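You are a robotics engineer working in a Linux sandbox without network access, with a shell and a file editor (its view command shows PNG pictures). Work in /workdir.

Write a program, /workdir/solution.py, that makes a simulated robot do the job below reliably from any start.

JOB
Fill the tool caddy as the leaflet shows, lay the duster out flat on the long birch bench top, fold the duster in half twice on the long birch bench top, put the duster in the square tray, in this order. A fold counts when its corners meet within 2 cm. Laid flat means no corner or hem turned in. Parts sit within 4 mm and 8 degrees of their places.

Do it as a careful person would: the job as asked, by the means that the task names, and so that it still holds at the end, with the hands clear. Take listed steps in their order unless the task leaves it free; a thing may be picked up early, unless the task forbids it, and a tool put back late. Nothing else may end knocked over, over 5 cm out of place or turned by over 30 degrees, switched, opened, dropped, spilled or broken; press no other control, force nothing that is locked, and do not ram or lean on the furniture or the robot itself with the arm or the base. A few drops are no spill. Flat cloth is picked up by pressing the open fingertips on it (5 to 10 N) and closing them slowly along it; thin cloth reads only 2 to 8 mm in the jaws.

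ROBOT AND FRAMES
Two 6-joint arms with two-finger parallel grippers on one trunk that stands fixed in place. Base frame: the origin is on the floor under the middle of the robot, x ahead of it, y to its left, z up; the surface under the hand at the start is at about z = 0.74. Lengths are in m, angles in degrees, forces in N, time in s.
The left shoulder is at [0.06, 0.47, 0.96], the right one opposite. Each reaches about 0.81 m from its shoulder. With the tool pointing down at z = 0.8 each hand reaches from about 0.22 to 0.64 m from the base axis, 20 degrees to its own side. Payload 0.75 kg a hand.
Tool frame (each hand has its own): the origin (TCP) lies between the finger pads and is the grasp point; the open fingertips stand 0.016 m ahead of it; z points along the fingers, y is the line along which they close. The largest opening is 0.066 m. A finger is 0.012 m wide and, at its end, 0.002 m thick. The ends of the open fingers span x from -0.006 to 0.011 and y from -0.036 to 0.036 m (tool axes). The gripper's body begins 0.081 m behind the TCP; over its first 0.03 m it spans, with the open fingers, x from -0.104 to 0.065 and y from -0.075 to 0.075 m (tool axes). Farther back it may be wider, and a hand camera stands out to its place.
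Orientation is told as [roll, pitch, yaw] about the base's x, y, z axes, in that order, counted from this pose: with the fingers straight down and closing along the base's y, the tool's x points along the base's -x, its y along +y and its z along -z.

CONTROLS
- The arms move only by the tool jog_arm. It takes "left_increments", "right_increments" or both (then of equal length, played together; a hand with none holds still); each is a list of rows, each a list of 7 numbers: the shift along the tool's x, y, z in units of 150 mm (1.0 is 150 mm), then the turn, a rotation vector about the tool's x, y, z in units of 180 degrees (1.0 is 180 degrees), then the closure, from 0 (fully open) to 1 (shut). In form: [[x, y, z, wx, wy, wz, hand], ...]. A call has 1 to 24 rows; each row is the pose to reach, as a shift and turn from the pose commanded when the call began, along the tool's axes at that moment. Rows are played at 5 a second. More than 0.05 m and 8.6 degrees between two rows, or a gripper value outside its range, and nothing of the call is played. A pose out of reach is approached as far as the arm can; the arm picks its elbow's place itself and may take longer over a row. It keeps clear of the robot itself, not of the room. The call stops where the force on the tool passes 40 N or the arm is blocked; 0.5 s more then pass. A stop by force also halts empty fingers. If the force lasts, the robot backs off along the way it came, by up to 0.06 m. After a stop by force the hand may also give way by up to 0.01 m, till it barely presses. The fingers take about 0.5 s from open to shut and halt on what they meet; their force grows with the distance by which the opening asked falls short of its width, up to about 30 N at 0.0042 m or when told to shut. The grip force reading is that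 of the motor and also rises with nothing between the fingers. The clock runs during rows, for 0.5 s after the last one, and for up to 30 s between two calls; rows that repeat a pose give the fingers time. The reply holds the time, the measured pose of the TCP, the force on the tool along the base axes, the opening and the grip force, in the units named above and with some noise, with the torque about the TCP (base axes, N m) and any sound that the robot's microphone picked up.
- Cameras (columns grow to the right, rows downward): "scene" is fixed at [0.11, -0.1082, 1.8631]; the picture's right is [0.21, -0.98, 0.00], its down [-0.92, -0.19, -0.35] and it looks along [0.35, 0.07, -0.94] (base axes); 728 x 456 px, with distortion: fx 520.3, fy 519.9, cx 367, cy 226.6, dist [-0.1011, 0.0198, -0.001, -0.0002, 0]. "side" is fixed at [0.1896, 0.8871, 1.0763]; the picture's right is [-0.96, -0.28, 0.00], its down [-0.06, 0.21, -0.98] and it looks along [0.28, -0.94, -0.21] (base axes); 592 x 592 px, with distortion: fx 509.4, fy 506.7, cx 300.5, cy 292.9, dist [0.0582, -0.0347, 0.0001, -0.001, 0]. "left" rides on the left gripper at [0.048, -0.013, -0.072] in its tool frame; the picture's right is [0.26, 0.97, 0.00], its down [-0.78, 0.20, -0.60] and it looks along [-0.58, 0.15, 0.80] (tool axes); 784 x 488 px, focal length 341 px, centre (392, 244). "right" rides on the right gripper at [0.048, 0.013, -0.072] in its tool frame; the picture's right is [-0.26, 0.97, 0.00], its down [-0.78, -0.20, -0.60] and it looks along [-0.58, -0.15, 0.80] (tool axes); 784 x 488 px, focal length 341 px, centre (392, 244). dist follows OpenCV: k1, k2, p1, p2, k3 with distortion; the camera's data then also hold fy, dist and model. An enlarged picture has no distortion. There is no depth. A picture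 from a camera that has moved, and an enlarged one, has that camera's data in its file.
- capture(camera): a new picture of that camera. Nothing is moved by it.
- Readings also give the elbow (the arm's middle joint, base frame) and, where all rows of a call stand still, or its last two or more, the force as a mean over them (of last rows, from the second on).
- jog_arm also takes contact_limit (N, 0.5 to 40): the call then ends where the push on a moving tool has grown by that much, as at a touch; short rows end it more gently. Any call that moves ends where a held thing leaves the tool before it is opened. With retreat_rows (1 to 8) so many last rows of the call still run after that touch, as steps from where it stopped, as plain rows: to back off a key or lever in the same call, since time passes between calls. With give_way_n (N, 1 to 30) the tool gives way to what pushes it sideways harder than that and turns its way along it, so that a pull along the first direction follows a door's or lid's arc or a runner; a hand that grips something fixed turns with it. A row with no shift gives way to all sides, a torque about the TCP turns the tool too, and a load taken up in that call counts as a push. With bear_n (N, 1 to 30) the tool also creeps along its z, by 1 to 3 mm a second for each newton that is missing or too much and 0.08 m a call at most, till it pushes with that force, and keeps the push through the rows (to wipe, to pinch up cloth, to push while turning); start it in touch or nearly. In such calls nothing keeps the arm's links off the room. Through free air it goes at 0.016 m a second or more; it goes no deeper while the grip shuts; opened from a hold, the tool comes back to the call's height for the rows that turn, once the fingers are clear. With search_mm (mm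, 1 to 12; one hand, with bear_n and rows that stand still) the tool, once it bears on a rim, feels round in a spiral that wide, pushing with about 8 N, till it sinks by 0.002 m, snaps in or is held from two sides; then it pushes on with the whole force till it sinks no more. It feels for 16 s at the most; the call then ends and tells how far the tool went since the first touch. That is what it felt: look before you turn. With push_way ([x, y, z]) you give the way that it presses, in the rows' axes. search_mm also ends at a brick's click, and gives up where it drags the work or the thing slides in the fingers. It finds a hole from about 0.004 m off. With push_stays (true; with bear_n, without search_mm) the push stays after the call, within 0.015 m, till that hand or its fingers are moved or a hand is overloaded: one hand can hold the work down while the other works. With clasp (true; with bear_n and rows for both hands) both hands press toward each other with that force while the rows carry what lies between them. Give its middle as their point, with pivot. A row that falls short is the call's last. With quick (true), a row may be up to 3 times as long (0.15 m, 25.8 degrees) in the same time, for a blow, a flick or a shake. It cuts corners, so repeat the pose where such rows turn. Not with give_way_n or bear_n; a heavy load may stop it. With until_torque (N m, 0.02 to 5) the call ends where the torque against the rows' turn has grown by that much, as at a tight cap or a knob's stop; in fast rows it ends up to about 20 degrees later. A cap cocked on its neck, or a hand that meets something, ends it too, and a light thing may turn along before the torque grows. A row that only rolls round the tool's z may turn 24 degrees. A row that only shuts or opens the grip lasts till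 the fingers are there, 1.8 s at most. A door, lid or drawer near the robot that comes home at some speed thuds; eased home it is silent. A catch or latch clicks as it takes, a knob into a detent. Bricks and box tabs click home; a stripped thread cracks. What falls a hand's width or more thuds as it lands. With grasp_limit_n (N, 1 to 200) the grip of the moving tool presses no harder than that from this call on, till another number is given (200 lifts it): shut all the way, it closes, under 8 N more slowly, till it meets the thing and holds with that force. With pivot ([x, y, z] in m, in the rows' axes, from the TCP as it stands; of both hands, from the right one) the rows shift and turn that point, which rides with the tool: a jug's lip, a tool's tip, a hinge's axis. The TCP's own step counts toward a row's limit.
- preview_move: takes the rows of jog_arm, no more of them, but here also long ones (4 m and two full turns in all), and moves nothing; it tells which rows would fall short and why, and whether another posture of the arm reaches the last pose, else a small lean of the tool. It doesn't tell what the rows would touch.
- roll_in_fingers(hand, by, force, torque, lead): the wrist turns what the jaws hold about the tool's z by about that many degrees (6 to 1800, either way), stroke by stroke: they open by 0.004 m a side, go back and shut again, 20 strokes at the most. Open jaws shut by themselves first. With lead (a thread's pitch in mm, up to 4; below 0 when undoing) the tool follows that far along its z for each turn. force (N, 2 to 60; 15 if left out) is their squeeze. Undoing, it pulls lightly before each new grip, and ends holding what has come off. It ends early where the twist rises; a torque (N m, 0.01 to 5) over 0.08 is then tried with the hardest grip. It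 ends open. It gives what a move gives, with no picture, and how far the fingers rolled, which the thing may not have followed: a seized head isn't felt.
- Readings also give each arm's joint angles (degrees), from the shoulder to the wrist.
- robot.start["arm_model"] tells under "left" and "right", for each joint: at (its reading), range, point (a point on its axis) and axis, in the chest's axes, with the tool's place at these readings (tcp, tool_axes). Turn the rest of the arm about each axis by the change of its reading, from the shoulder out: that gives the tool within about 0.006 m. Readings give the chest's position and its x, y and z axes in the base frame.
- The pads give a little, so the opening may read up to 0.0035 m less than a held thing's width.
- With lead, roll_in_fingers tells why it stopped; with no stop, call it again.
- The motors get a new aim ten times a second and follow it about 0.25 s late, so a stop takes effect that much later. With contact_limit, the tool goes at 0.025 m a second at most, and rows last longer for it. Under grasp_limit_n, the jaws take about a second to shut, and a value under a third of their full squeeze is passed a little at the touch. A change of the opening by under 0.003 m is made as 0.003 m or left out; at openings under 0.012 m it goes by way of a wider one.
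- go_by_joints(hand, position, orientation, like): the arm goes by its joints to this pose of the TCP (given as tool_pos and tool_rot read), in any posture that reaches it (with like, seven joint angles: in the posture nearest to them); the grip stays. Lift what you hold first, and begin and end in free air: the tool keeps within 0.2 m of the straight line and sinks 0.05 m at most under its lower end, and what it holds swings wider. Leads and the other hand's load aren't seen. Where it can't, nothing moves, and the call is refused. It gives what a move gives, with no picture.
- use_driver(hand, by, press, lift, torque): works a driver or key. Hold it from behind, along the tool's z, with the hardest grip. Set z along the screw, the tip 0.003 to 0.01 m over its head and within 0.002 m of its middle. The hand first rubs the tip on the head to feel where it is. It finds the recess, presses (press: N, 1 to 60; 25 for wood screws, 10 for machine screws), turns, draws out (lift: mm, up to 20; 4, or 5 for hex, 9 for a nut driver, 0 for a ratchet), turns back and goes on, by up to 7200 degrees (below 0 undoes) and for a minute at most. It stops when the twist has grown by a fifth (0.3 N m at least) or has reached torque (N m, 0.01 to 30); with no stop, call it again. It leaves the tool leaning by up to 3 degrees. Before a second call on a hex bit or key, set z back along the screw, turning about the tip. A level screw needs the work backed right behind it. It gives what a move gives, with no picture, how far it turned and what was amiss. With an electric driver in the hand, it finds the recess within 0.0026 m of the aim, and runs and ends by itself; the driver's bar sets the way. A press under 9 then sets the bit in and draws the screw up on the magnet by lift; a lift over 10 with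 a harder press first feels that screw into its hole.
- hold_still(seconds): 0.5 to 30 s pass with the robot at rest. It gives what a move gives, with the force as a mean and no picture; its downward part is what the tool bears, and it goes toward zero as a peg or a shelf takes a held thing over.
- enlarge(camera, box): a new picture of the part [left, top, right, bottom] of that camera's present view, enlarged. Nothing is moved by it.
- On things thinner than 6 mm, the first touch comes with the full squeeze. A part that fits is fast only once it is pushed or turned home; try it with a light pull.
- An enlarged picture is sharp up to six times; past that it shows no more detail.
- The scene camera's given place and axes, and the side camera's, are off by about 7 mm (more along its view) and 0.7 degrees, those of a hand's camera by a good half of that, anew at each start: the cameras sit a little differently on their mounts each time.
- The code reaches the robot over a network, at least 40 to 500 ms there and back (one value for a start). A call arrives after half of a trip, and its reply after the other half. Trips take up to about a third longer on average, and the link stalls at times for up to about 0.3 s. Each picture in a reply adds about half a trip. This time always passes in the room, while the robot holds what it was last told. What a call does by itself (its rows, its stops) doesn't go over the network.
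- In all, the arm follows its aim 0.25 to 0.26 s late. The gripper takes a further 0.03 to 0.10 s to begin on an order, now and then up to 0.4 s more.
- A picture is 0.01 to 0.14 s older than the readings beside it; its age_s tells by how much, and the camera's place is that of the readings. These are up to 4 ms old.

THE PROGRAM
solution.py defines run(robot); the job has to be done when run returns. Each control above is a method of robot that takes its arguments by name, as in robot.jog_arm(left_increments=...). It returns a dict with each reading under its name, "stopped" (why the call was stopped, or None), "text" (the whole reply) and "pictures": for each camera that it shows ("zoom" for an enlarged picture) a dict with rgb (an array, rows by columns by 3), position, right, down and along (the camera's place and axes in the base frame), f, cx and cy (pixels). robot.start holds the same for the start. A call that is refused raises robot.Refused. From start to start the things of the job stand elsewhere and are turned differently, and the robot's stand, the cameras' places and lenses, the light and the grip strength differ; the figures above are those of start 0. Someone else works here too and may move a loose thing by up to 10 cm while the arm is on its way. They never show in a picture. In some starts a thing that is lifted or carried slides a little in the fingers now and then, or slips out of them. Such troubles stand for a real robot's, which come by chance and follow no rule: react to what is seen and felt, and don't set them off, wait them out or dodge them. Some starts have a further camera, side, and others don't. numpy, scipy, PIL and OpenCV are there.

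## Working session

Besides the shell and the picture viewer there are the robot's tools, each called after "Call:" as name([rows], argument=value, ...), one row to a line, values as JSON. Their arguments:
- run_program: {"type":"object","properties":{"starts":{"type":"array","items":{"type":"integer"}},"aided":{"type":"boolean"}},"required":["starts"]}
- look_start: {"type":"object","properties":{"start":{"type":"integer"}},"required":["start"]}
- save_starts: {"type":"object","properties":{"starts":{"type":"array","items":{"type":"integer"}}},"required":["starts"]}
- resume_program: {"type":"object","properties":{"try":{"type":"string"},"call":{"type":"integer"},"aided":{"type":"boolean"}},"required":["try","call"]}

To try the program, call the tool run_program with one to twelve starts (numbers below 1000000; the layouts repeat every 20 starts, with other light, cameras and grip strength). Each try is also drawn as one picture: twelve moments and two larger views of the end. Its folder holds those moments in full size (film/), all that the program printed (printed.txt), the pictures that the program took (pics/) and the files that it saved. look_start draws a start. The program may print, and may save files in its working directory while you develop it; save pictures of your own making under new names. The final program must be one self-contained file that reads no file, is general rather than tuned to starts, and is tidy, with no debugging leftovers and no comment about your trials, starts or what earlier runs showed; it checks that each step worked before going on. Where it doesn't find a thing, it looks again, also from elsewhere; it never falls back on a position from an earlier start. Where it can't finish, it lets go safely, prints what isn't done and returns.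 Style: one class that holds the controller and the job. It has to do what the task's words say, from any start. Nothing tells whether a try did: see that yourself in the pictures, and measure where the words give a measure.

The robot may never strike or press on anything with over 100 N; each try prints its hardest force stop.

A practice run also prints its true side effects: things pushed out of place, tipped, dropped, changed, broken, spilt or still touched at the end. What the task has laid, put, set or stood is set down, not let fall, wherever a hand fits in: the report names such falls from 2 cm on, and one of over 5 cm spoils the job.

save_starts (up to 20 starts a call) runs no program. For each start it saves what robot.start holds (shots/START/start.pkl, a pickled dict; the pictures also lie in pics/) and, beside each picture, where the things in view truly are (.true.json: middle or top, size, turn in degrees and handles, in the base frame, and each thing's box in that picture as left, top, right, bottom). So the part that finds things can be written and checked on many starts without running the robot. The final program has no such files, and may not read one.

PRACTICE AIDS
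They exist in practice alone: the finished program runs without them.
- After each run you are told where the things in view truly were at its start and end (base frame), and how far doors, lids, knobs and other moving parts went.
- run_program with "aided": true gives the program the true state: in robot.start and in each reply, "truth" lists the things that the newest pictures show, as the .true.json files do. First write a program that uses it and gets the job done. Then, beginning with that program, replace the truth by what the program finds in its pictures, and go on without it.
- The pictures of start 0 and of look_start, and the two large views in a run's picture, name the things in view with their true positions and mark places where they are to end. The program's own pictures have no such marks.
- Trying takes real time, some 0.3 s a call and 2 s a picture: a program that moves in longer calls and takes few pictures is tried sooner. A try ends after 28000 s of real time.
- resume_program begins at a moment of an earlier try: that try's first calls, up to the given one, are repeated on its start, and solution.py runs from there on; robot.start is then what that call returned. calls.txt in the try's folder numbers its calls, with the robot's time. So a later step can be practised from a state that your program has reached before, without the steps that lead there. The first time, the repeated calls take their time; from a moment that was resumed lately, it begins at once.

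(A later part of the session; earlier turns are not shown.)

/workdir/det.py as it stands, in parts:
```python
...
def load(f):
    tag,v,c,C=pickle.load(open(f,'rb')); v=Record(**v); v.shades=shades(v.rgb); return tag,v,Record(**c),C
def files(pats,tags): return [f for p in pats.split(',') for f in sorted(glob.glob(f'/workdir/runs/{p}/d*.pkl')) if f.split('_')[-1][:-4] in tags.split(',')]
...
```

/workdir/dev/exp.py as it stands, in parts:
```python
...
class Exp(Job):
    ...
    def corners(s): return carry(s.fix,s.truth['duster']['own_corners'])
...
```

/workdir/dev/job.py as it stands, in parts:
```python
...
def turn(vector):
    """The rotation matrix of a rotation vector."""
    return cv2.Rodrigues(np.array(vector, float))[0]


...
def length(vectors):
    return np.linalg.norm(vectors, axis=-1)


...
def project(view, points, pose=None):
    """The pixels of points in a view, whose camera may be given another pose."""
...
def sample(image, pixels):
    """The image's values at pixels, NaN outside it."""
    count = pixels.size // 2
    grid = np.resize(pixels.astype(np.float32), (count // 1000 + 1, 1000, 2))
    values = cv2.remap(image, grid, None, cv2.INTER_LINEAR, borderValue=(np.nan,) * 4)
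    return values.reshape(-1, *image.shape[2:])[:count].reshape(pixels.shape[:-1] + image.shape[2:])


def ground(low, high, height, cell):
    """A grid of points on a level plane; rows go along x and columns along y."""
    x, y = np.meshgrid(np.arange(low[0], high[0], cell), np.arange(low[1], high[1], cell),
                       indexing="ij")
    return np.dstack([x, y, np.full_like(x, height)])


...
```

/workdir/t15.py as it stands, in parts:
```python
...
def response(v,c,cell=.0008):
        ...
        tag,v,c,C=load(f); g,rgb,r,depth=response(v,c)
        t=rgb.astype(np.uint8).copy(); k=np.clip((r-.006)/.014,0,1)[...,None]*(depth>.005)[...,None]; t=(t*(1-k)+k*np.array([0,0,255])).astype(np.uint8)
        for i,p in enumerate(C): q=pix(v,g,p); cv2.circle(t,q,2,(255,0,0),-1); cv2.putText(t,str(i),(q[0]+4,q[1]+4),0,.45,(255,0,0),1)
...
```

View /workdir/v/a.png

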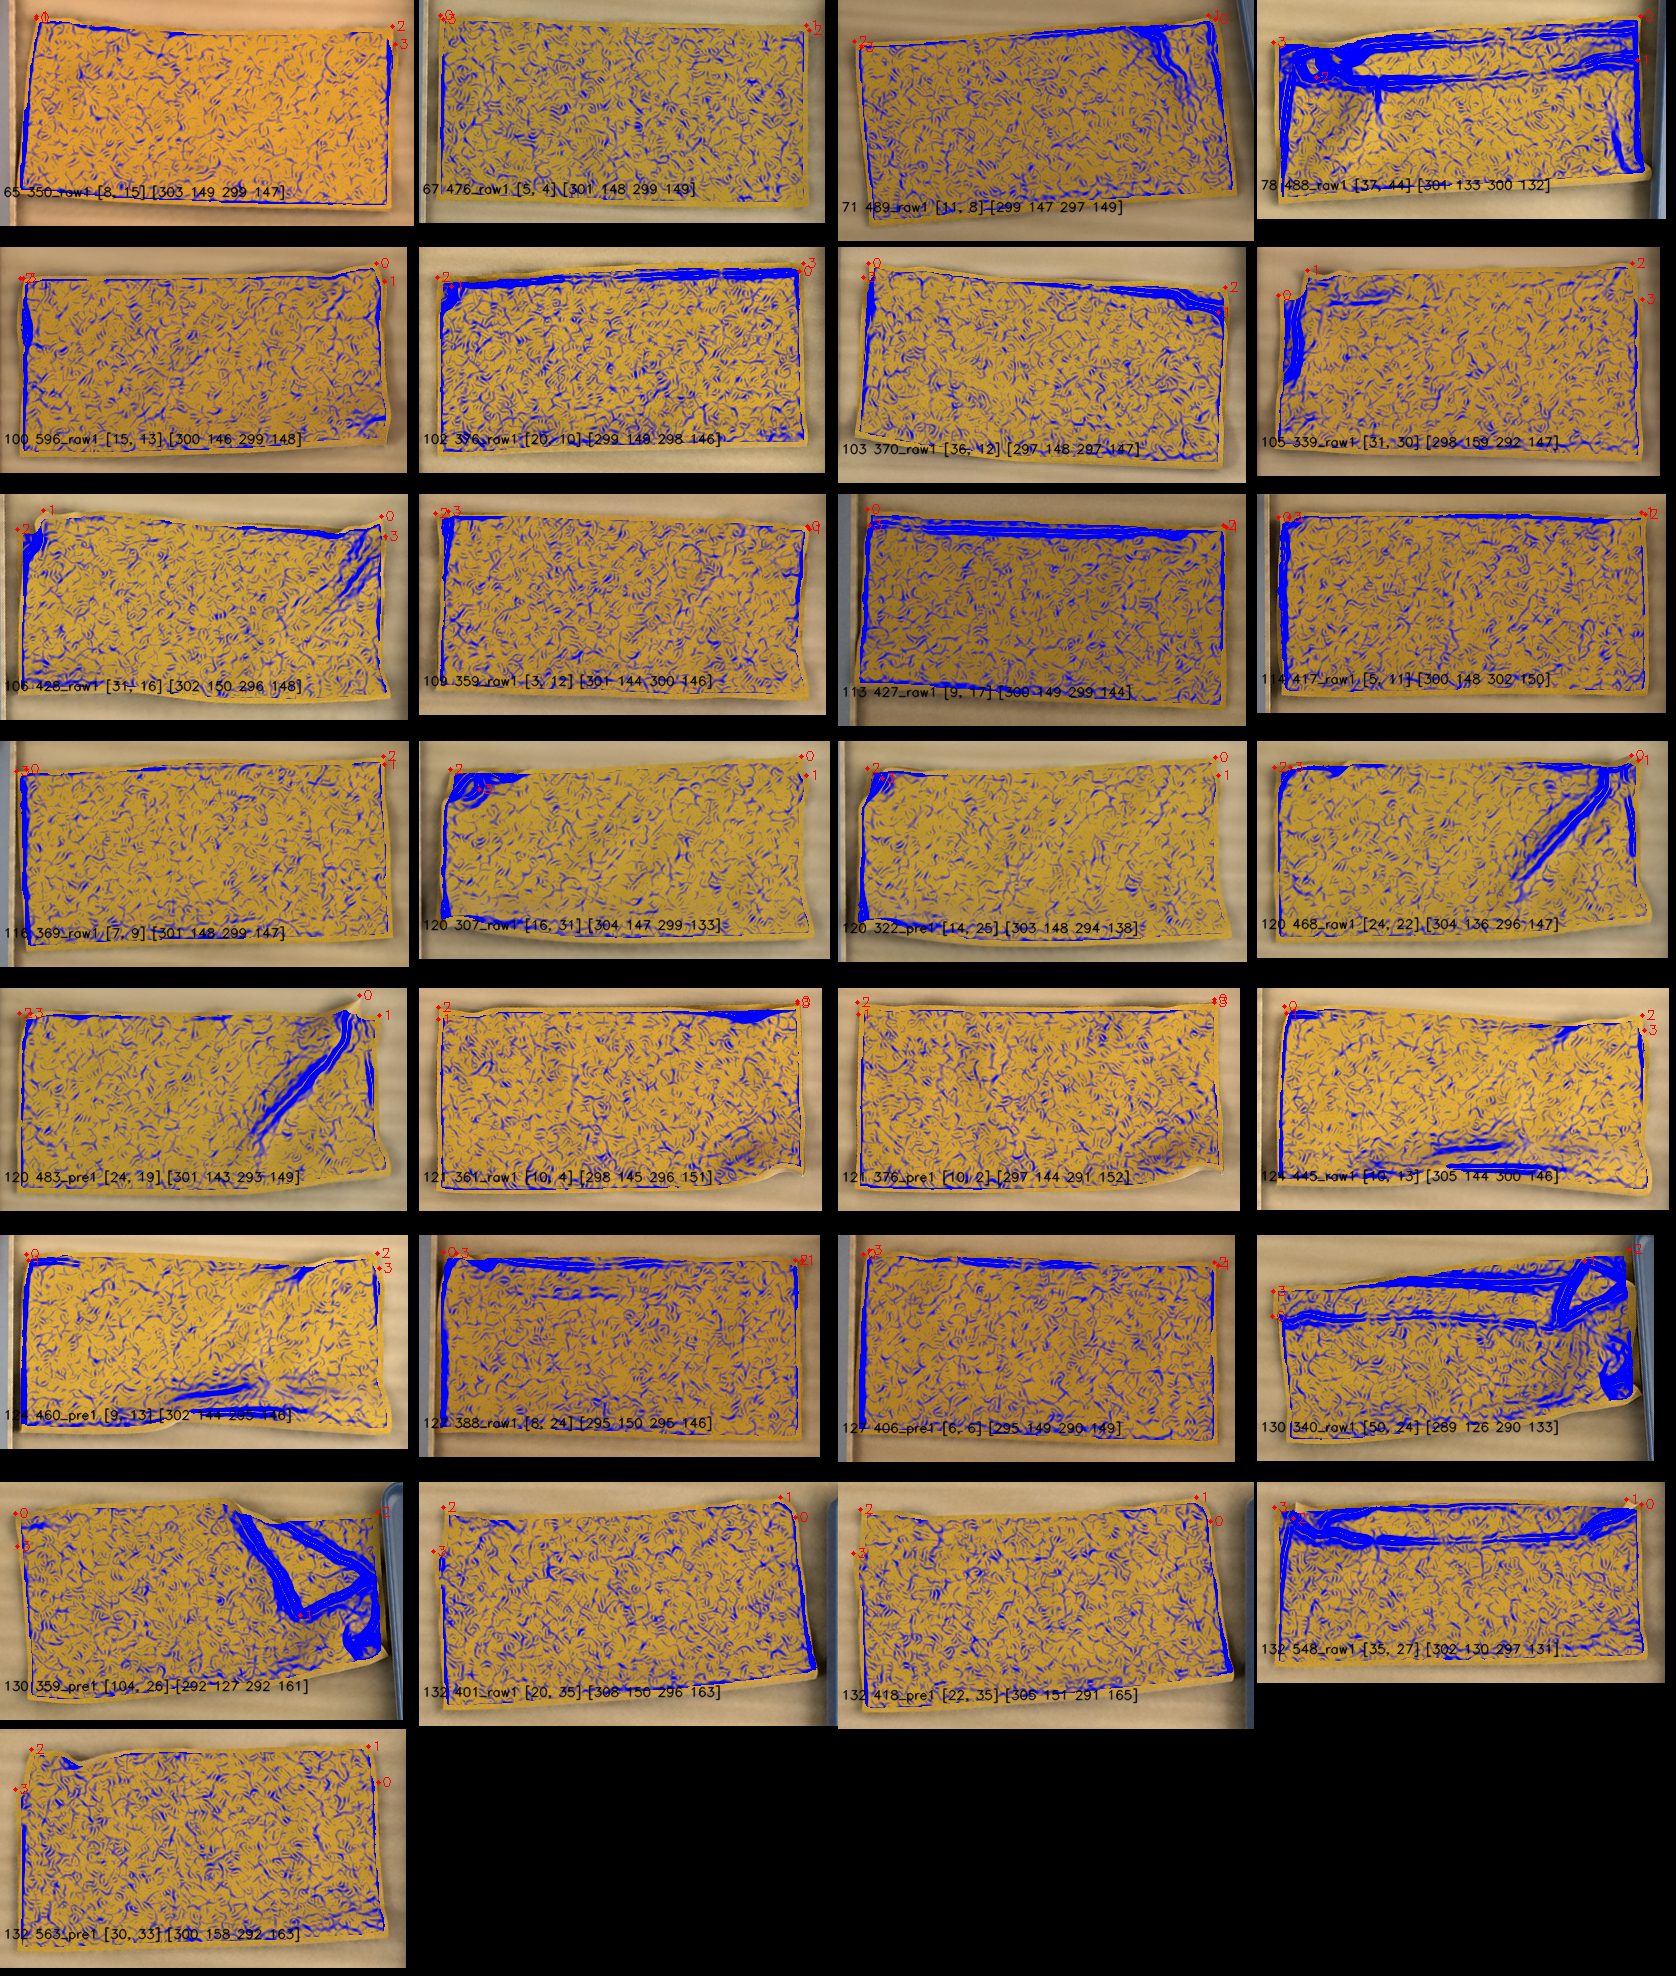

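```bash
cd /workdir && sed -i 's/np.clip((r-.006)\/.014,0,1)/np.clip((r-.02)\/.01,0,1)/' t15.py && python t15.py "049*,05*,06*,070*,071*" raw2,pre2,f2,end 8 0 48
```

```text
(no output)
```

View /workdir/v/a.png

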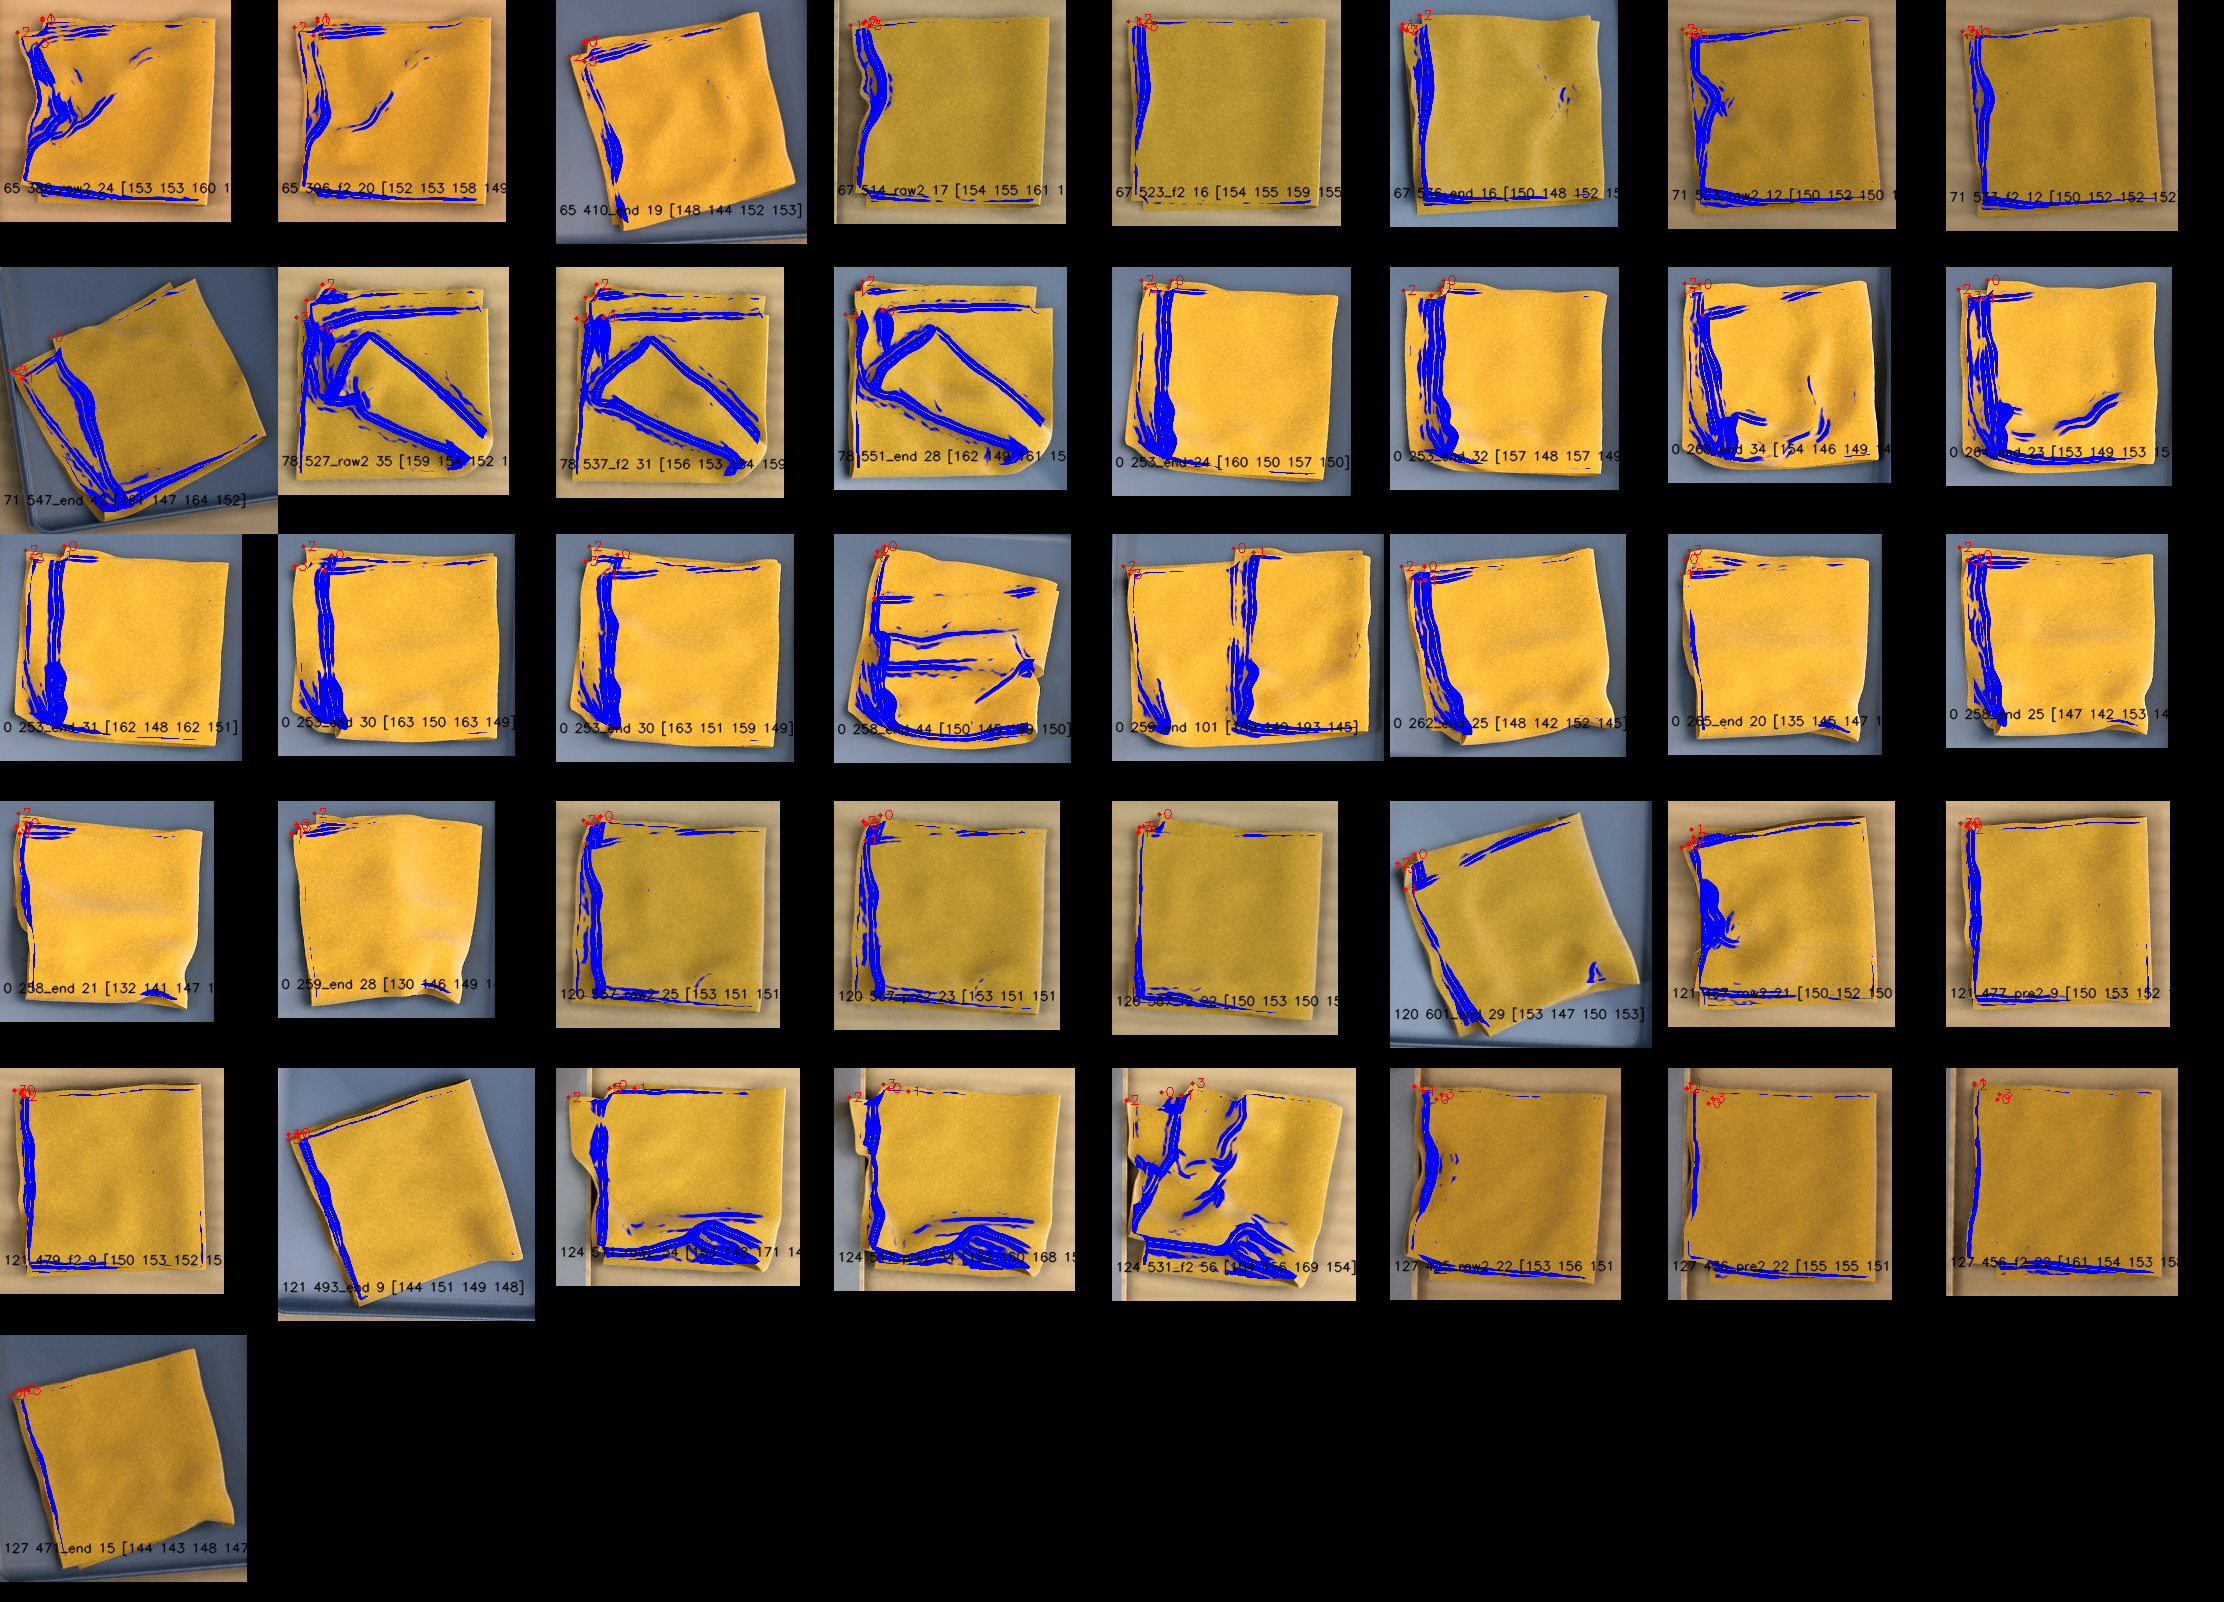

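```bash
cd /workdir && cat > t16.py <<'E'
from t15 import *
rows={1:[],2:[]}
for f in files('0*','raw1,pre1,f1,tug1,raw2,pre2,f2,end,t2,sq'):
    tag,v,c,C=load(f); g,rgb,r,depth=response(v,c); k=1 if tag[-1]=='1' else 2
    if abs(c.share-(.49 if k==1 else .26))>.06: continue
    D=length(C[:,None]-C)*1000; E=length((C[:,None]-C)[...,:2])*1000
    def deep(q,R=.05,th=.028):
        near=length((g-q)[...,:2])<R
        return (depth*(r>th)*near).max()*1000
    if k==1:
        for own,side in((3,3),(2,1)):
            o=np.argsort(length((C-c.corners[own])[:,:2]))[:2]
            rows[1].append((D[o[0],o[1]],E[o[0],o[1]],f.split('start')[1].replace('/d',' ')[:-4]+'lr'[own==2],deep(c.corners[own]),c.sides[side]*1000,c.gaps[own]*1000,c.sides[::2]*1000))
    else:
        own=length((c.corners-C.mean(0))[:,:2]).argmin()
        rows[2].append((D.max(),E.max(),f.split('start')[1].replace('/d',' ')[:-4],deep(c.corners[own]),c.share*1000,c.gaps[own]*1000,c.sides*1000))
for k in rows:
    o=[f'{r[0]:.0f}/{r[1]:.0f} {r[2]} d{r[3]:.0f} s{r[4]:.0f} g{r[5]:.0f} {r[6].round().astype(int)}' for r in sorted(rows[k],key=lambda r:r[0]) if r[0]<45]
    for i in range(0,len(o),3): print(' | '.join(o[i:i+3]))
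    print()
E
python t16.py
```

```text
2/2 121 376_pre1r d6 s144 g3 [297 291] | 3/3 109 359_raw1r d7 s144 g5 [301 300] | 4/4 121 411_tug1r d8 s144 g5 [297 294]
4/2 121 361_raw1r d15 s145 g3 [298 296] | 4/4 67 476_raw1l d7 s149 g3 [301 299] | 4/4 67 494_f1l d6 s149 g4 [297 296]
5/4 67 476_raw1r d6 s148 g4 [301 299] | 5/5 120 358_tug1r d9 s144 g4 [300 290] | 5/4 114 417_raw1r d9 s148 g4 [300 302]
5/4 71 506_f1l d6 s150 g4 [298 292] | 6/6 121 393_tug1l d7 s139 g7 [296 297] | 6/6 67 494_f1r d6 s149 g5 [297 296]
6/6 127 406_pre1l d8 s149 g7 [295 290] | 6/6 127 408_f1l d7 s149 g7 [295 290] | 6/3 127 406_pre1r d7 s149 g6 [295 290]
6/3 127 408_f1r d7 s149 g5 [295 290] | 6/2 65 365_f1l d7 s149 g6 [299 295] | 7/7 132 471_tug1r d7 s142 g12 [300 301]
7/7 132 473_f1r d7 s142 g13 [300 302] | 7/5 116 369_raw1r d6 s148 g3 [301 299] | 7/6 124 493_tug1r d23 s144 g8 [300 288]
7/6 124 495_f1r d23 s144 g8 [300 288] | 8/6 71 489_raw1l d6 s149 g4 [299 297] | 8/6 71 506_f1r d10 s148 g5 [298 292]
8/6 127 388_raw1r d8 s150 g7 [295 295] | 8/1 65 350_raw1l d7 s147 g8 [303 299] | 9/3 113 427_raw1r d13 s149 g5 [300 299]
9/8 116 369_raw1l d10 s147 g3 [301 299] | 9/6 124 476_tug1l d12 s146 g9 [301 292] | 9/6 124 460_pre1l d11 s146 g9 [302 295]
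10/7 132 615_tug1l d31 s135 g6 [305 297] | 10/10 121 393_tug1r d6 s145 g6 [296 297] | 10/7 124 445_raw1l d11 s146 g9 [305 300]
10/7 102 376_raw1r d14 s149 g5 [299 298] | 10/10 121 361_raw1l d6 s151 g6 [298 296] | 10/10 121 376_pre1l d6 s152 g4 [297 291]
11/7 71 489_raw1r d15 s147 g6 [299 297] | 11/9 114 417_raw1l d12 s150 g9 [300 302] | 12/11 124 476_tug1r d8 s144 g6 [301 292]
12/8 109 359_raw1l d14 s146 g5 [301 300] | 12/12 103 370_raw1l d11 s147 g6 [297 297] | 13/4 100 596_raw1l d14 s148 g8 [300 299]
13/12 124 460_pre1r d9 s144 g6 [302 295] | 13/12 124 445_raw1r d9 s144 g7 [305 300] | 14/14 120 322_pre1r d5 s148 g5 [303 294]
14/14 65 365_f1r d9 s148 g6 [299 295] | 15/15 100 596_raw1r d8 s146 g7 [300 299] | 15/15 121 449_tug1r d15 s143 g4 [295 288]
15/15 121 451_f1r d15 s143 g4 [295 288] | 15/15 120 500_tug1r d16 s145 g16 [301 303] | 15/15 65 350_raw1r d9 s149 g7 [303 299]
16/16 120 307_raw1r d6 s147 g6 [304 299] | 16/16 106 428_raw1r d23 s150 g4 [302 296] | 16/14 124 493_tug1l d20 s147 g8 [300 288]
16/14 124 495_f1l d20 s147 g8 [300 288] | 17/15 113 427_raw1l d15 s144 g6 [300 299] | 17/17 132 454_tug1r d24 s140 g19 [305 305]
17/17 78 505_f1r d9 s148 g6 [304 301] | 19/6 120 483_pre1l d9 s149 g8 [301 293] | 19/6 120 538_tug1l d9 s149 g9 [302 297]
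19/6 120 540_f1l d9 s149 g9 [302 297] | 19/6 120 521_tug1l d9 s148 g9 [305 301] | 20/20 132 401_raw1r d6 s150 g10 [308 296]
20/13 102 376_raw1l d17 s146 g6 [299 298] | 20/20 120 338_tug1r d8 s147 g11 [288 292] | 20/20 121 411_tug1l d17 s148 g13 [297 294]
21/21 132 632_tug1r d18 s140 g20 [304 310] | 21/21 132 634_f1r d18 s140 g20 [304 309] | 22/22 132 418_pre1r d6 s151 g9 [305 291]
22/22 132 436_tug1r d6 s151 g9 [306 293] | 22/10 120 468_raw1l d11 s147 g8 [304 296] | 23/21 121 449_tug1l d34 s146 g4 [295 288]
23/21 121 451_f1l d34 s146 g4 [295 288] | 24/23 120 483_pre1r d32 s143 g10 [301 293] | 24/14 120 468_raw1r d33 s136 g3 [304 296]
24/24 120 394_tug1r d4 s131 g16 [291 301] | 24/24 120 396_f1r d5 s131 g16 [291 301] | 24/10 120 375_tug1l d11 s139 g8 [286 295]
24/14 127 388_raw1l d15 s146 g6 [295 295] | 25/12 120 338_tug1l d14 s143 g9 [288 292] | 25/14 120 322_pre1l d17 s138 g11 [303 294]
26/17 120 358_tug1l d16 s144 g11 [300 290] | 26/26 130 359_pre1l d6 s161 g7 [292 292] | 27/27 120 538_tug1r d5 s147 g18 [302 297]
27/27 120 540_f1r d5 s147 g18 [302 297] | 27/18 132 548_raw1l d30 s131 g5 [302 297] | 29/29 120 375_tug1r d17 s154 g21 [286 295]
30/30 132 581_tug1l d8 s162 g8 [304 295] | 30/30 132 596_tug1r d6 s159 g6 [301 291] | 30/30 120 521_tug1r d14 s147 g18 [305 301]
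30/30 132 581_tug1r d7 s158 g9 [304 295] | 30/30 132 563_pre1r d6 s158 g8 [300 292] | 30/30 105 339_raw1r d6 s159 g8 [298 292]
30/30 121 431_tug1r d21 s150 g16 [299 295] | 31/31 132 596_tug1l d8 s162 g7 [301 291] | 31/30 105 339_raw1l d18 s147 g20 [298 292]
31/19 106 428_raw1l d18 s148 g16 [302 296] | 31/31 130 400_tug1l d21 s146 g15 [299 284] | 31/31 130 402_f1l d21 s146 g15 [299 284]
31/28 120 307_raw1l d26 s133 g12 [304 299] | 32/27 120 394_tug1l d19 s143 g16 [291 301] | 32/27 120 396_f1l d19 s143 g16 [291 301]
33/33 132 563_pre1l d9 s163 g12 [300 292] | 34/34 130 379_tug1l d28 s149 g10 [300 281] | 35/34 132 418_pre1l d5 s165 g9 [305 291]
35/21 132 548_raw1r d26 s130 g5 [302 297] | 35/35 132 401_raw1l d9 s163 g11 [308 296] | 36/35 132 436_tug1l d8 s164 g8 [306 293]
36/26 103 370_raw1r d31 s148 g6 [297 297] | 37/36 78 488_raw1r d34 s133 g4 [301 300] | 37/37 132 615_tug1r d14 s160 g16 [305 297]
38/34 78 505_f1l d26 s153 g23 [304 301] | 40/40 132 632_tug1l d19 s155 g24 [304 310] | 40/40 132 634_f1l d19 s155 g25 [304 309]
40/38 120 500_tug1l d29 s151 g16 [301 303] | 42/39 121 431_tug1l d30 s151 g7 [299 295] | 42/42 132 471_tug1l d5 s168 g19 [300 301]
42/42 132 473_f1l d5 s168 g19 [300 302] | 42/42 132 454_tug1l d12 s167 g18 [305 305] | 44/44 78 488_raw1l d33 s132 g5 [301 300]

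9/9 121 493_end d16 s234 g4 [144 151 149 148] | 9/9 121 477_pre2 d15 s251 g4 [150 153 152 151] | 9/9 121 479_f2 d15 s251 g4 [150 153 152 151]
12/12 71 533_f2 d20 s250 g3 [150 152 152 152] | 12/12 71 523_raw2 d21 s248 g3 [150 152 150 151] | 15/15 127 471_end d8 s229 g4 [144 143 148 147]
16/15 67 523_f2 d17 s266 g5 [154 155 159 155] | 16/16 67 536_end d21 s252 g8 [150 148 152 157] | 17/16 67 514_raw2 d21 s258 g8 [154 155 161 154]
18/17 0 273_t2 d19 s230 g7 [149 138 152 153] | 19/18 65 410_end d18 s240 g9 [148 144 152 153] | 20/20 0 265_end d22 s221 g8 [135 145 147 149]
20/20 65 396_f2 d19 s251 g8 [152 153 158 149] | 21/19 0 258_end d17 s215 g5 [132 141 147 145] | 21/14 121 467_raw2 d15 s240 g9 [150 152 150 149]
22/21 127 436_pre2 d8 s261 g4 [155 155 151 161] | 22/22 120 587_f2 d12 s252 g11 [150 153 150 156] | 22/22 127 425_raw2 d12 s254 g4 [153 156 151 157]
22/22 127 456_f2 d9 s265 g5 [161 154 153 158] | 23/23 0 264_end d25 s246 g9 [153 149 153 151] | 23/23 120 567_pre2 d21 s252 g9 [153 151 151 152]
24/23 0 253_end d27 s256 g6 [160 150 157 150] | 24/23 65 386_raw2 d19 s248 g12 [153 153 160 150] | 25/22 0 258_end d20 s230 g3 [147 142 153 147]
25/23 0 257_t2 d29 s250 g8 [153 154 154 155] | 25/21 0 262_end d20 s231 g3 [148 142 152 145] | 25/25 120 557_raw2 d24 s251 g9 [153 151 151 151]
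28/27 0 267_sq d29 s258 g6 [162 149 158 149] | 28/27 0 259_end d14 s215 g11 [130 146 149 149] | 28/27 0 260_sq d27 s256 g6 [161 149 158 149]
28/26 0 278_t2 d30 s242 g9 [153 149 156 155] | 28/28 78 551_end d33 s260 g10 [162 149 161 154] | 29/29 120 601_end d24 s237 g9 [153 147 150 153]
29/28 0 292_t2 d34 s249 g7 [154 153 161 152] | 30/28 0 253_end d24 s257 g8 [163 151 159 149] | 30/30 0 253_end d29 s261 g10 [163 150 163 149]
31/30 0 253_end d32 s261 g7 [162 148 162 151] | 31/30 78 537_f2 d28 s259 g13 [156 153 154 159] | 31/30 0 255_t2 d35 s257 g7 [155 152 161 152]
32/32 0 253_end d30 s248 g10 [157 148 157 149] | 33/32 0 274_t2 d35 s250 g8 [155 151 162 153] | 34/32 0 268_end d28 s239 g5 [154 146 149 147]
35/35 78 527_raw2 d32 s258 g16 [159 154 152 158] | 36/36 0 292_t2 d34 s234 g6 [152 138 159 151] | 37/35 0 255_t2 d34 s242 g7 [150 150 150 152]
42/42 71 547_end d29 s257 g8 [161 147 164 152] | 44/44 0 258_end d34 s233 g7 [150 145 149 150]
```

```bash
cd /workdir && cat > t17.py <<'E'
import glob,re,numpy as np,ast,sys
for f in sorted(glob.glob(f'/workdir/runs/{sys.argv[1]}/out.txt')):
    L=open(f).read().split('\n')
    for i,l in enumerate(L):
        if 'MEET raw2' not in l: continue
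        P=lambda p:np.array(ast.literal_eval(p[p.index('[['):]))
        back=L[max(0,i-14):i]; hem=[p.split('hem ')[1] for p in back if '] hem ' in p]; pin=[p.split('corner ')[1] for p in back if '] pinch' in p]
        pre=[p for p in L[:i] if re.search('MEET (f1|pre1|s) ',p)]
        ms=[P(l)]
        for p in L[i+1:i+10]:
            if 'pinch' in p: break
            if 'MEET' in p: ms.append(P(p))
        if not pre: continue
        S=P(pre[-1]); o=np.argsort(S[:,1]); left=o[:2][np.argsort(S[o[:2],2])]; right=o[2:][np.argsort(-S[o[2:],2])]; order=[*left,*right]
        rel=lambda C:' '.join(f'({a},{b},{c})' for a,b,c in (C[order]-C[order[0]])[1:])
        print(f.split('/')[3].replace('_start','/'),pin[-1:],hem,'strip R',(S[right[0]]-S[right[1]])[:2],'raw',rel(ms[0]),'fin',rel(ms[-1]))
E
python t17.py "0[4-7]*"
```

```text
042/0 ['0 18 lean 0/180 w 1.8'] ['36'] strip R [-44   1] raw (-65,14,6) (-64,-1,24) (-77,113,7) fin (-67,14,2) (-54,-16,2) (-80,111,8)
043/13 ['0 56 lean 0/-180 w 2.0'] ['26'] strip R [4 0] raw (-4,8,5) (6,-8,9) (-64,105,5) fin (-3,9,1) (8,-8,0) (-59,105,4)
045/0 ['1 41 lean 3/180 w 1.8'] ['28'] strip R [ 13 -15] raw (-9,3,9) (2,12,6) (-12,6,14) fin (-8,3,9) (4,12,2) (-7,7,11)
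046/1 ['0 53 lean 3/180 w 3.3'] ['28'] strip R [-13   3] raw (-6,4,1) (-13,-8,13) (-3,3,20) fin (-5,3,1) (-12,-10,4) (2,-3,10)
049/65 ['3 60 lean 3/-180 w 2.1'] ['37'] strip R [-14   3] raw (1,1,5) (-18,-5,-2) (-9,-20,-1) fin (1,1,5) (-12,-3,2) (-5,-18,1)
049/67 ['1 41 lean 3/-180 w 3.2'] ['35'] strip R [ 3 -5] raw (-2,4,-3) (-4,-12,3) (-2,-2,2) fin (-1,5,-2) (1,-10,2) (3,-1,2)
049/71 ['0 52 lean 3/-180 w 2.2'] ['28'] strip R [ 1 -6] raw (3,-3,2) (-1,5,2) (-4,7,4) fin (3,-3,1) (4,5,1) (1,9,3)
049/78 ['0 43 lean 3/-180 w 2.0'] ['34'] strip R [16 -6] raw (25,20,10) (13,8,6) (-10,19,13) fin (26,15,8) (16,7,5) (0,21,5)
071/120 ['1 48 lean 3/180 w 1.9'] ['33'] strip R [-20  19] raw (-5,0,14) (-20,0,9) (2,12,7) fin (-5,-1,14) (-17,0,7) (3,12,7)
071/121 ['0 57 lean 3/-180 w 2.3'] ['21'] strip R [ -6 -14] raw (-6,2,6) (-12,-7,16) (-9,-1,19) fin (-2,3,1) (3,-5,0) (3,2,4)
071/124 ['3 43 lean 3/180 w 2.6'] ['17'] strip R [-6 -2] raw (-3,15,4) (-11,-38,9) (-6,-7,15) fin (-3,15,4) (-11,-35,22) (1,-6,11)
071/127 ['1 52 lean 3/-180 w 2.9'] ['24'] strip R [ 1 -3] raw (3,4,4) (8,-17,9) (4,-9,11) fin (3,3,4) (10,-17,9) (14,-14,7)
```

```bash
cd /workdir && cat > t18.py <<'E'
from t15 import *
def dark(v,c,q,cell=.0008,R=.04):
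    g=ground(q[:2]-.06,q[:2]+.06,BENCH+.003,cell)
    L=np.nan_to_num(sample(v.shades,project(v,g))); L=L[...,2]-(L[...,0]+L[...,1])/3+L[...,0]/2
    s=2.
    H=[ndimage.gaussian_filter(L,s,order=o)*s*s for o in ((2,0),(1,1),(0,2))]
    r=(H[0]+H[2])/2+np.hypot((H[0]-H[2])/2,H[1])
    m=np.zeros(g.shape[:2],np.uint8); P=((c.outline[:,:2]-g[0,0,:2])/cell)[:,::-1].round().astype(np.int32); cv2.fillPoly(m,[P],1)
    loc=np.abs((g-q)@turn(c.yaw*UP))[...,:2]
    d=loc.min(-1)*m*(loc.max(-1)<R)
    return [(d*(r>th)*(r>.75*ndimage.maximum_filter(r,5))).max()*1000 for th in (.02,.03,.045)]
rows={1:[],2:[]}
for f in files('0*','raw1,pre1,f1,tug1,raw2,pre2,f2,end,t2,sq'):
    tag,v,c,C=load(f); k=1 if tag[-1]=='1' else 2
    if abs(c.share-(.49 if k==1 else .26))>.06: continue
    D=length(C[:,None]-C)*1000; E=length((C[:,None]-C)[...,:2])*1000; nm=f.split('start')[1].replace('/d',' ')[:-4]
    if k==1:
        for own,side in((3,3),(2,1)):
            o=np.argsort(length((C-c.corners[own])[:,:2]))[:2]
            if .141<c.sides[side]<.154 and c.gaps[own]<.011: rows[1].append((D[o[0],o[1]],E[o[0],o[1]],nm+'lr'[own==2],dark(v,c,c.corners[own]),c.gaps[own]*1000,c.sides[side:side+1]*1000))
    else:
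        own=length((c.corners-C.mean(0))[:,:2]).argmin()
        rows[2].append((D.max(),E.max(),nm,dark(v,c,c.corners[own]),c.gaps[own]*1000,c.sides*1000))
for k in rows:
    o=[f'{r[0]:.0f}/{r[1]:.0f} {r[2]} d{"/".join(f"{x:.0f}" for x in r[3])} g{r[4]:.0f} {r[5].round().astype(int)}' for r in sorted(rows[k],key=lambda r:r[0]) if (9 if k==1 else 0)<r[0]<31]
    for i in range(0,len(o),3): print(' | '.join(o[i:i+3]))
    print()
E
python t18.py
```

```text
9/8 116 369_raw1l d3/3/3 g3 [147] | 9/6 124 476_tug1l d9/9/9 g9 [146] | 9/6 124 460_pre1l d9/9/9 g9 [146]
10/10 121 393_tug1r d8/8/4 g6 [145] | 10/7 124 445_raw1l d9/9/9 g9 [146] | 10/7 102 376_raw1r d9/9/9 g5 [149]
10/10 121 361_raw1l d4/4/4 g6 [151] | 10/10 121 376_pre1l d2/2/2 g4 [152] | 11/7 71 489_raw1r d10/8/7 g6 [147]
11/9 114 417_raw1l d11/11/10 g9 [150] | 12/11 124 476_tug1r d5/4/2 g6 [144] | 12/8 109 359_raw1l d10/10/10 g5 [146]
12/12 103 370_raw1l d7/7/7 g6 [147] | 13/4 100 596_raw1l d8/8/8 g8 [148] | 13/12 124 460_pre1r d6/5/2 g6 [144]
13/12 124 445_raw1r d6/6/6 g7 [144] | 14/14 120 322_pre1r d3/3/0 g5 [148] | 14/14 65 365_f1r d5/5/5 g6 [148]
15/15 100 596_raw1r d5/5/5 g7 [146] | 15/15 121 449_tug1r d13/10/4 g4 [143] | 15/15 121 451_f1r d13/10/4 g4 [143]
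15/15 65 350_raw1r d5/5/5 g7 [149] | 16/16 120 307_raw1r d4/4/4 g6 [147] | 16/16 106 428_raw1r d20/11/11 g4 [150]
16/14 124 493_tug1l d17/17/17 g8 [147] | 16/14 124 495_f1l d17/17/17 g8 [147] | 17/15 113 427_raw1l d12/12/5 g6 [144]
17/17 78 505_f1r d5/5/5 g6 [148] | 19/6 120 483_pre1l d8/8/8 g8 [149] | 19/6 120 538_tug1l d9/9/9 g9 [149]
19/6 120 540_f1l d9/9/9 g9 [149] | 19/6 120 521_tug1l d10/10/10 g9 [148] | 20/20 132 401_raw1r d7/7/6 g10 [150]
20/13 102 376_raw1l d16/15/15 g6 [146] | 20/20 120 338_tug1r d9/0/0 g11 [147] | 22/22 132 418_pre1r d7/7/6 g9 [151]
22/22 132 436_tug1r d5/5/5 g9 [151] | 22/10 120 468_raw1l d11/11/11 g8 [147] | 23/21 121 449_tug1l d38/38/38 g4 [146]
23/21 121 451_f1l d38/38/37 g4 [146] | 24/23 120 483_pre1r d34/33/4 g10 [143] | 24/14 127 388_raw1l d10/10/10 g6 [146]
25/12 120 338_tug1l d18/11/11 g9 [143] | 26/17 120 358_tug1l d16/16/16 g11 [144]

9/9 121 493_end d10/10/10 g4 [144 151 149 148] | 9/9 121 477_pre2 d10/10/10 g4 [150 153 152 151] | 9/9 121 479_f2 d10/10/10 g4 [150 153 152 151]
12/12 71 533_f2 d13/13/13 g3 [150 152 152 152] | 12/12 71 523_raw2 d10/10/10 g3 [150 152 150 151] | 15/15 127 471_end d0/0/0 g4 [144 143 148 147]
16/15 67 523_f2 d12/12/12 g5 [154 155 159 155] | 16/16 67 536_end d15/15/15 g8 [150 148 152 157] | 17/16 67 514_raw2 d21/21/21 g8 [154 155 161 154]
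18/17 0 273_t2 d15/15/15 g7 [149 138 152 153] | 19/18 65 410_end d14/14/14 g9 [148 144 152 153] | 20/20 0 265_end d19/19/19 g8 [135 145 147 149]
20/20 65 396_f2 d19/19/17 g8 [152 153 158 149] | 21/19 0 258_end d14/14/14 g5 [132 141 147 145] | 21/14 121 467_raw2 d11/11/11 g9 [150 152 150 149]
22/21 127 436_pre2 d4/4/4 g4 [155 155 151 161] | 22/22 120 587_f2 d14/10/10 g11 [150 153 150 156] | 22/22 127 425_raw2 d8/8/6 g4 [153 156 151 157]
22/22 127 456_f2 d2/2/2 g5 [161 154 153 158] | 23/23 0 264_end d18/18/18 g9 [153 149 153 151] | 23/23 120 567_pre2 d19/19/18 g9 [153 151 151 152]
24/23 0 253_end d23/23/23 g6 [160 150 157 150] | 24/23 65 386_raw2 d21/21/20 g12 [153 153 160 150] | 25/22 0 258_end d16/16/16 g3 [147 142 153 147]
25/23 0 257_t2 d25/25/25 g8 [153 154 154 155] | 25/21 0 262_end d16/16/16 g3 [148 142 152 145] | 25/25 120 557_raw2 d21/21/21 g9 [153 151 151 151]
28/27 0 267_sq d25/25/25 g6 [162 149 158 149] | 28/27 0 259_end d13/13/13 g11 [130 146 149 149] | 28/27 0 260_sq d24/24/24 g6 [161 149 158 149]
28/26 0 278_t2 d27/27/27 g9 [153 149 156 155] | 28/28 78 551_end d30/30/30 g10 [162 149 161 154] | 29/29 120 601_end d21/21/21 g9 [153 147 150 153]
29/28 0 292_t2 d30/30/30 g7 [154 153 161 152] | 30/28 0 253_end d20/20/20 g8 [163 151 159 149] | 30/30 0 253_end d24/24/24 g10 [163 150 163 149]
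31/30 0 253_end d28/28/28 g7 [162 148 162 151]
```

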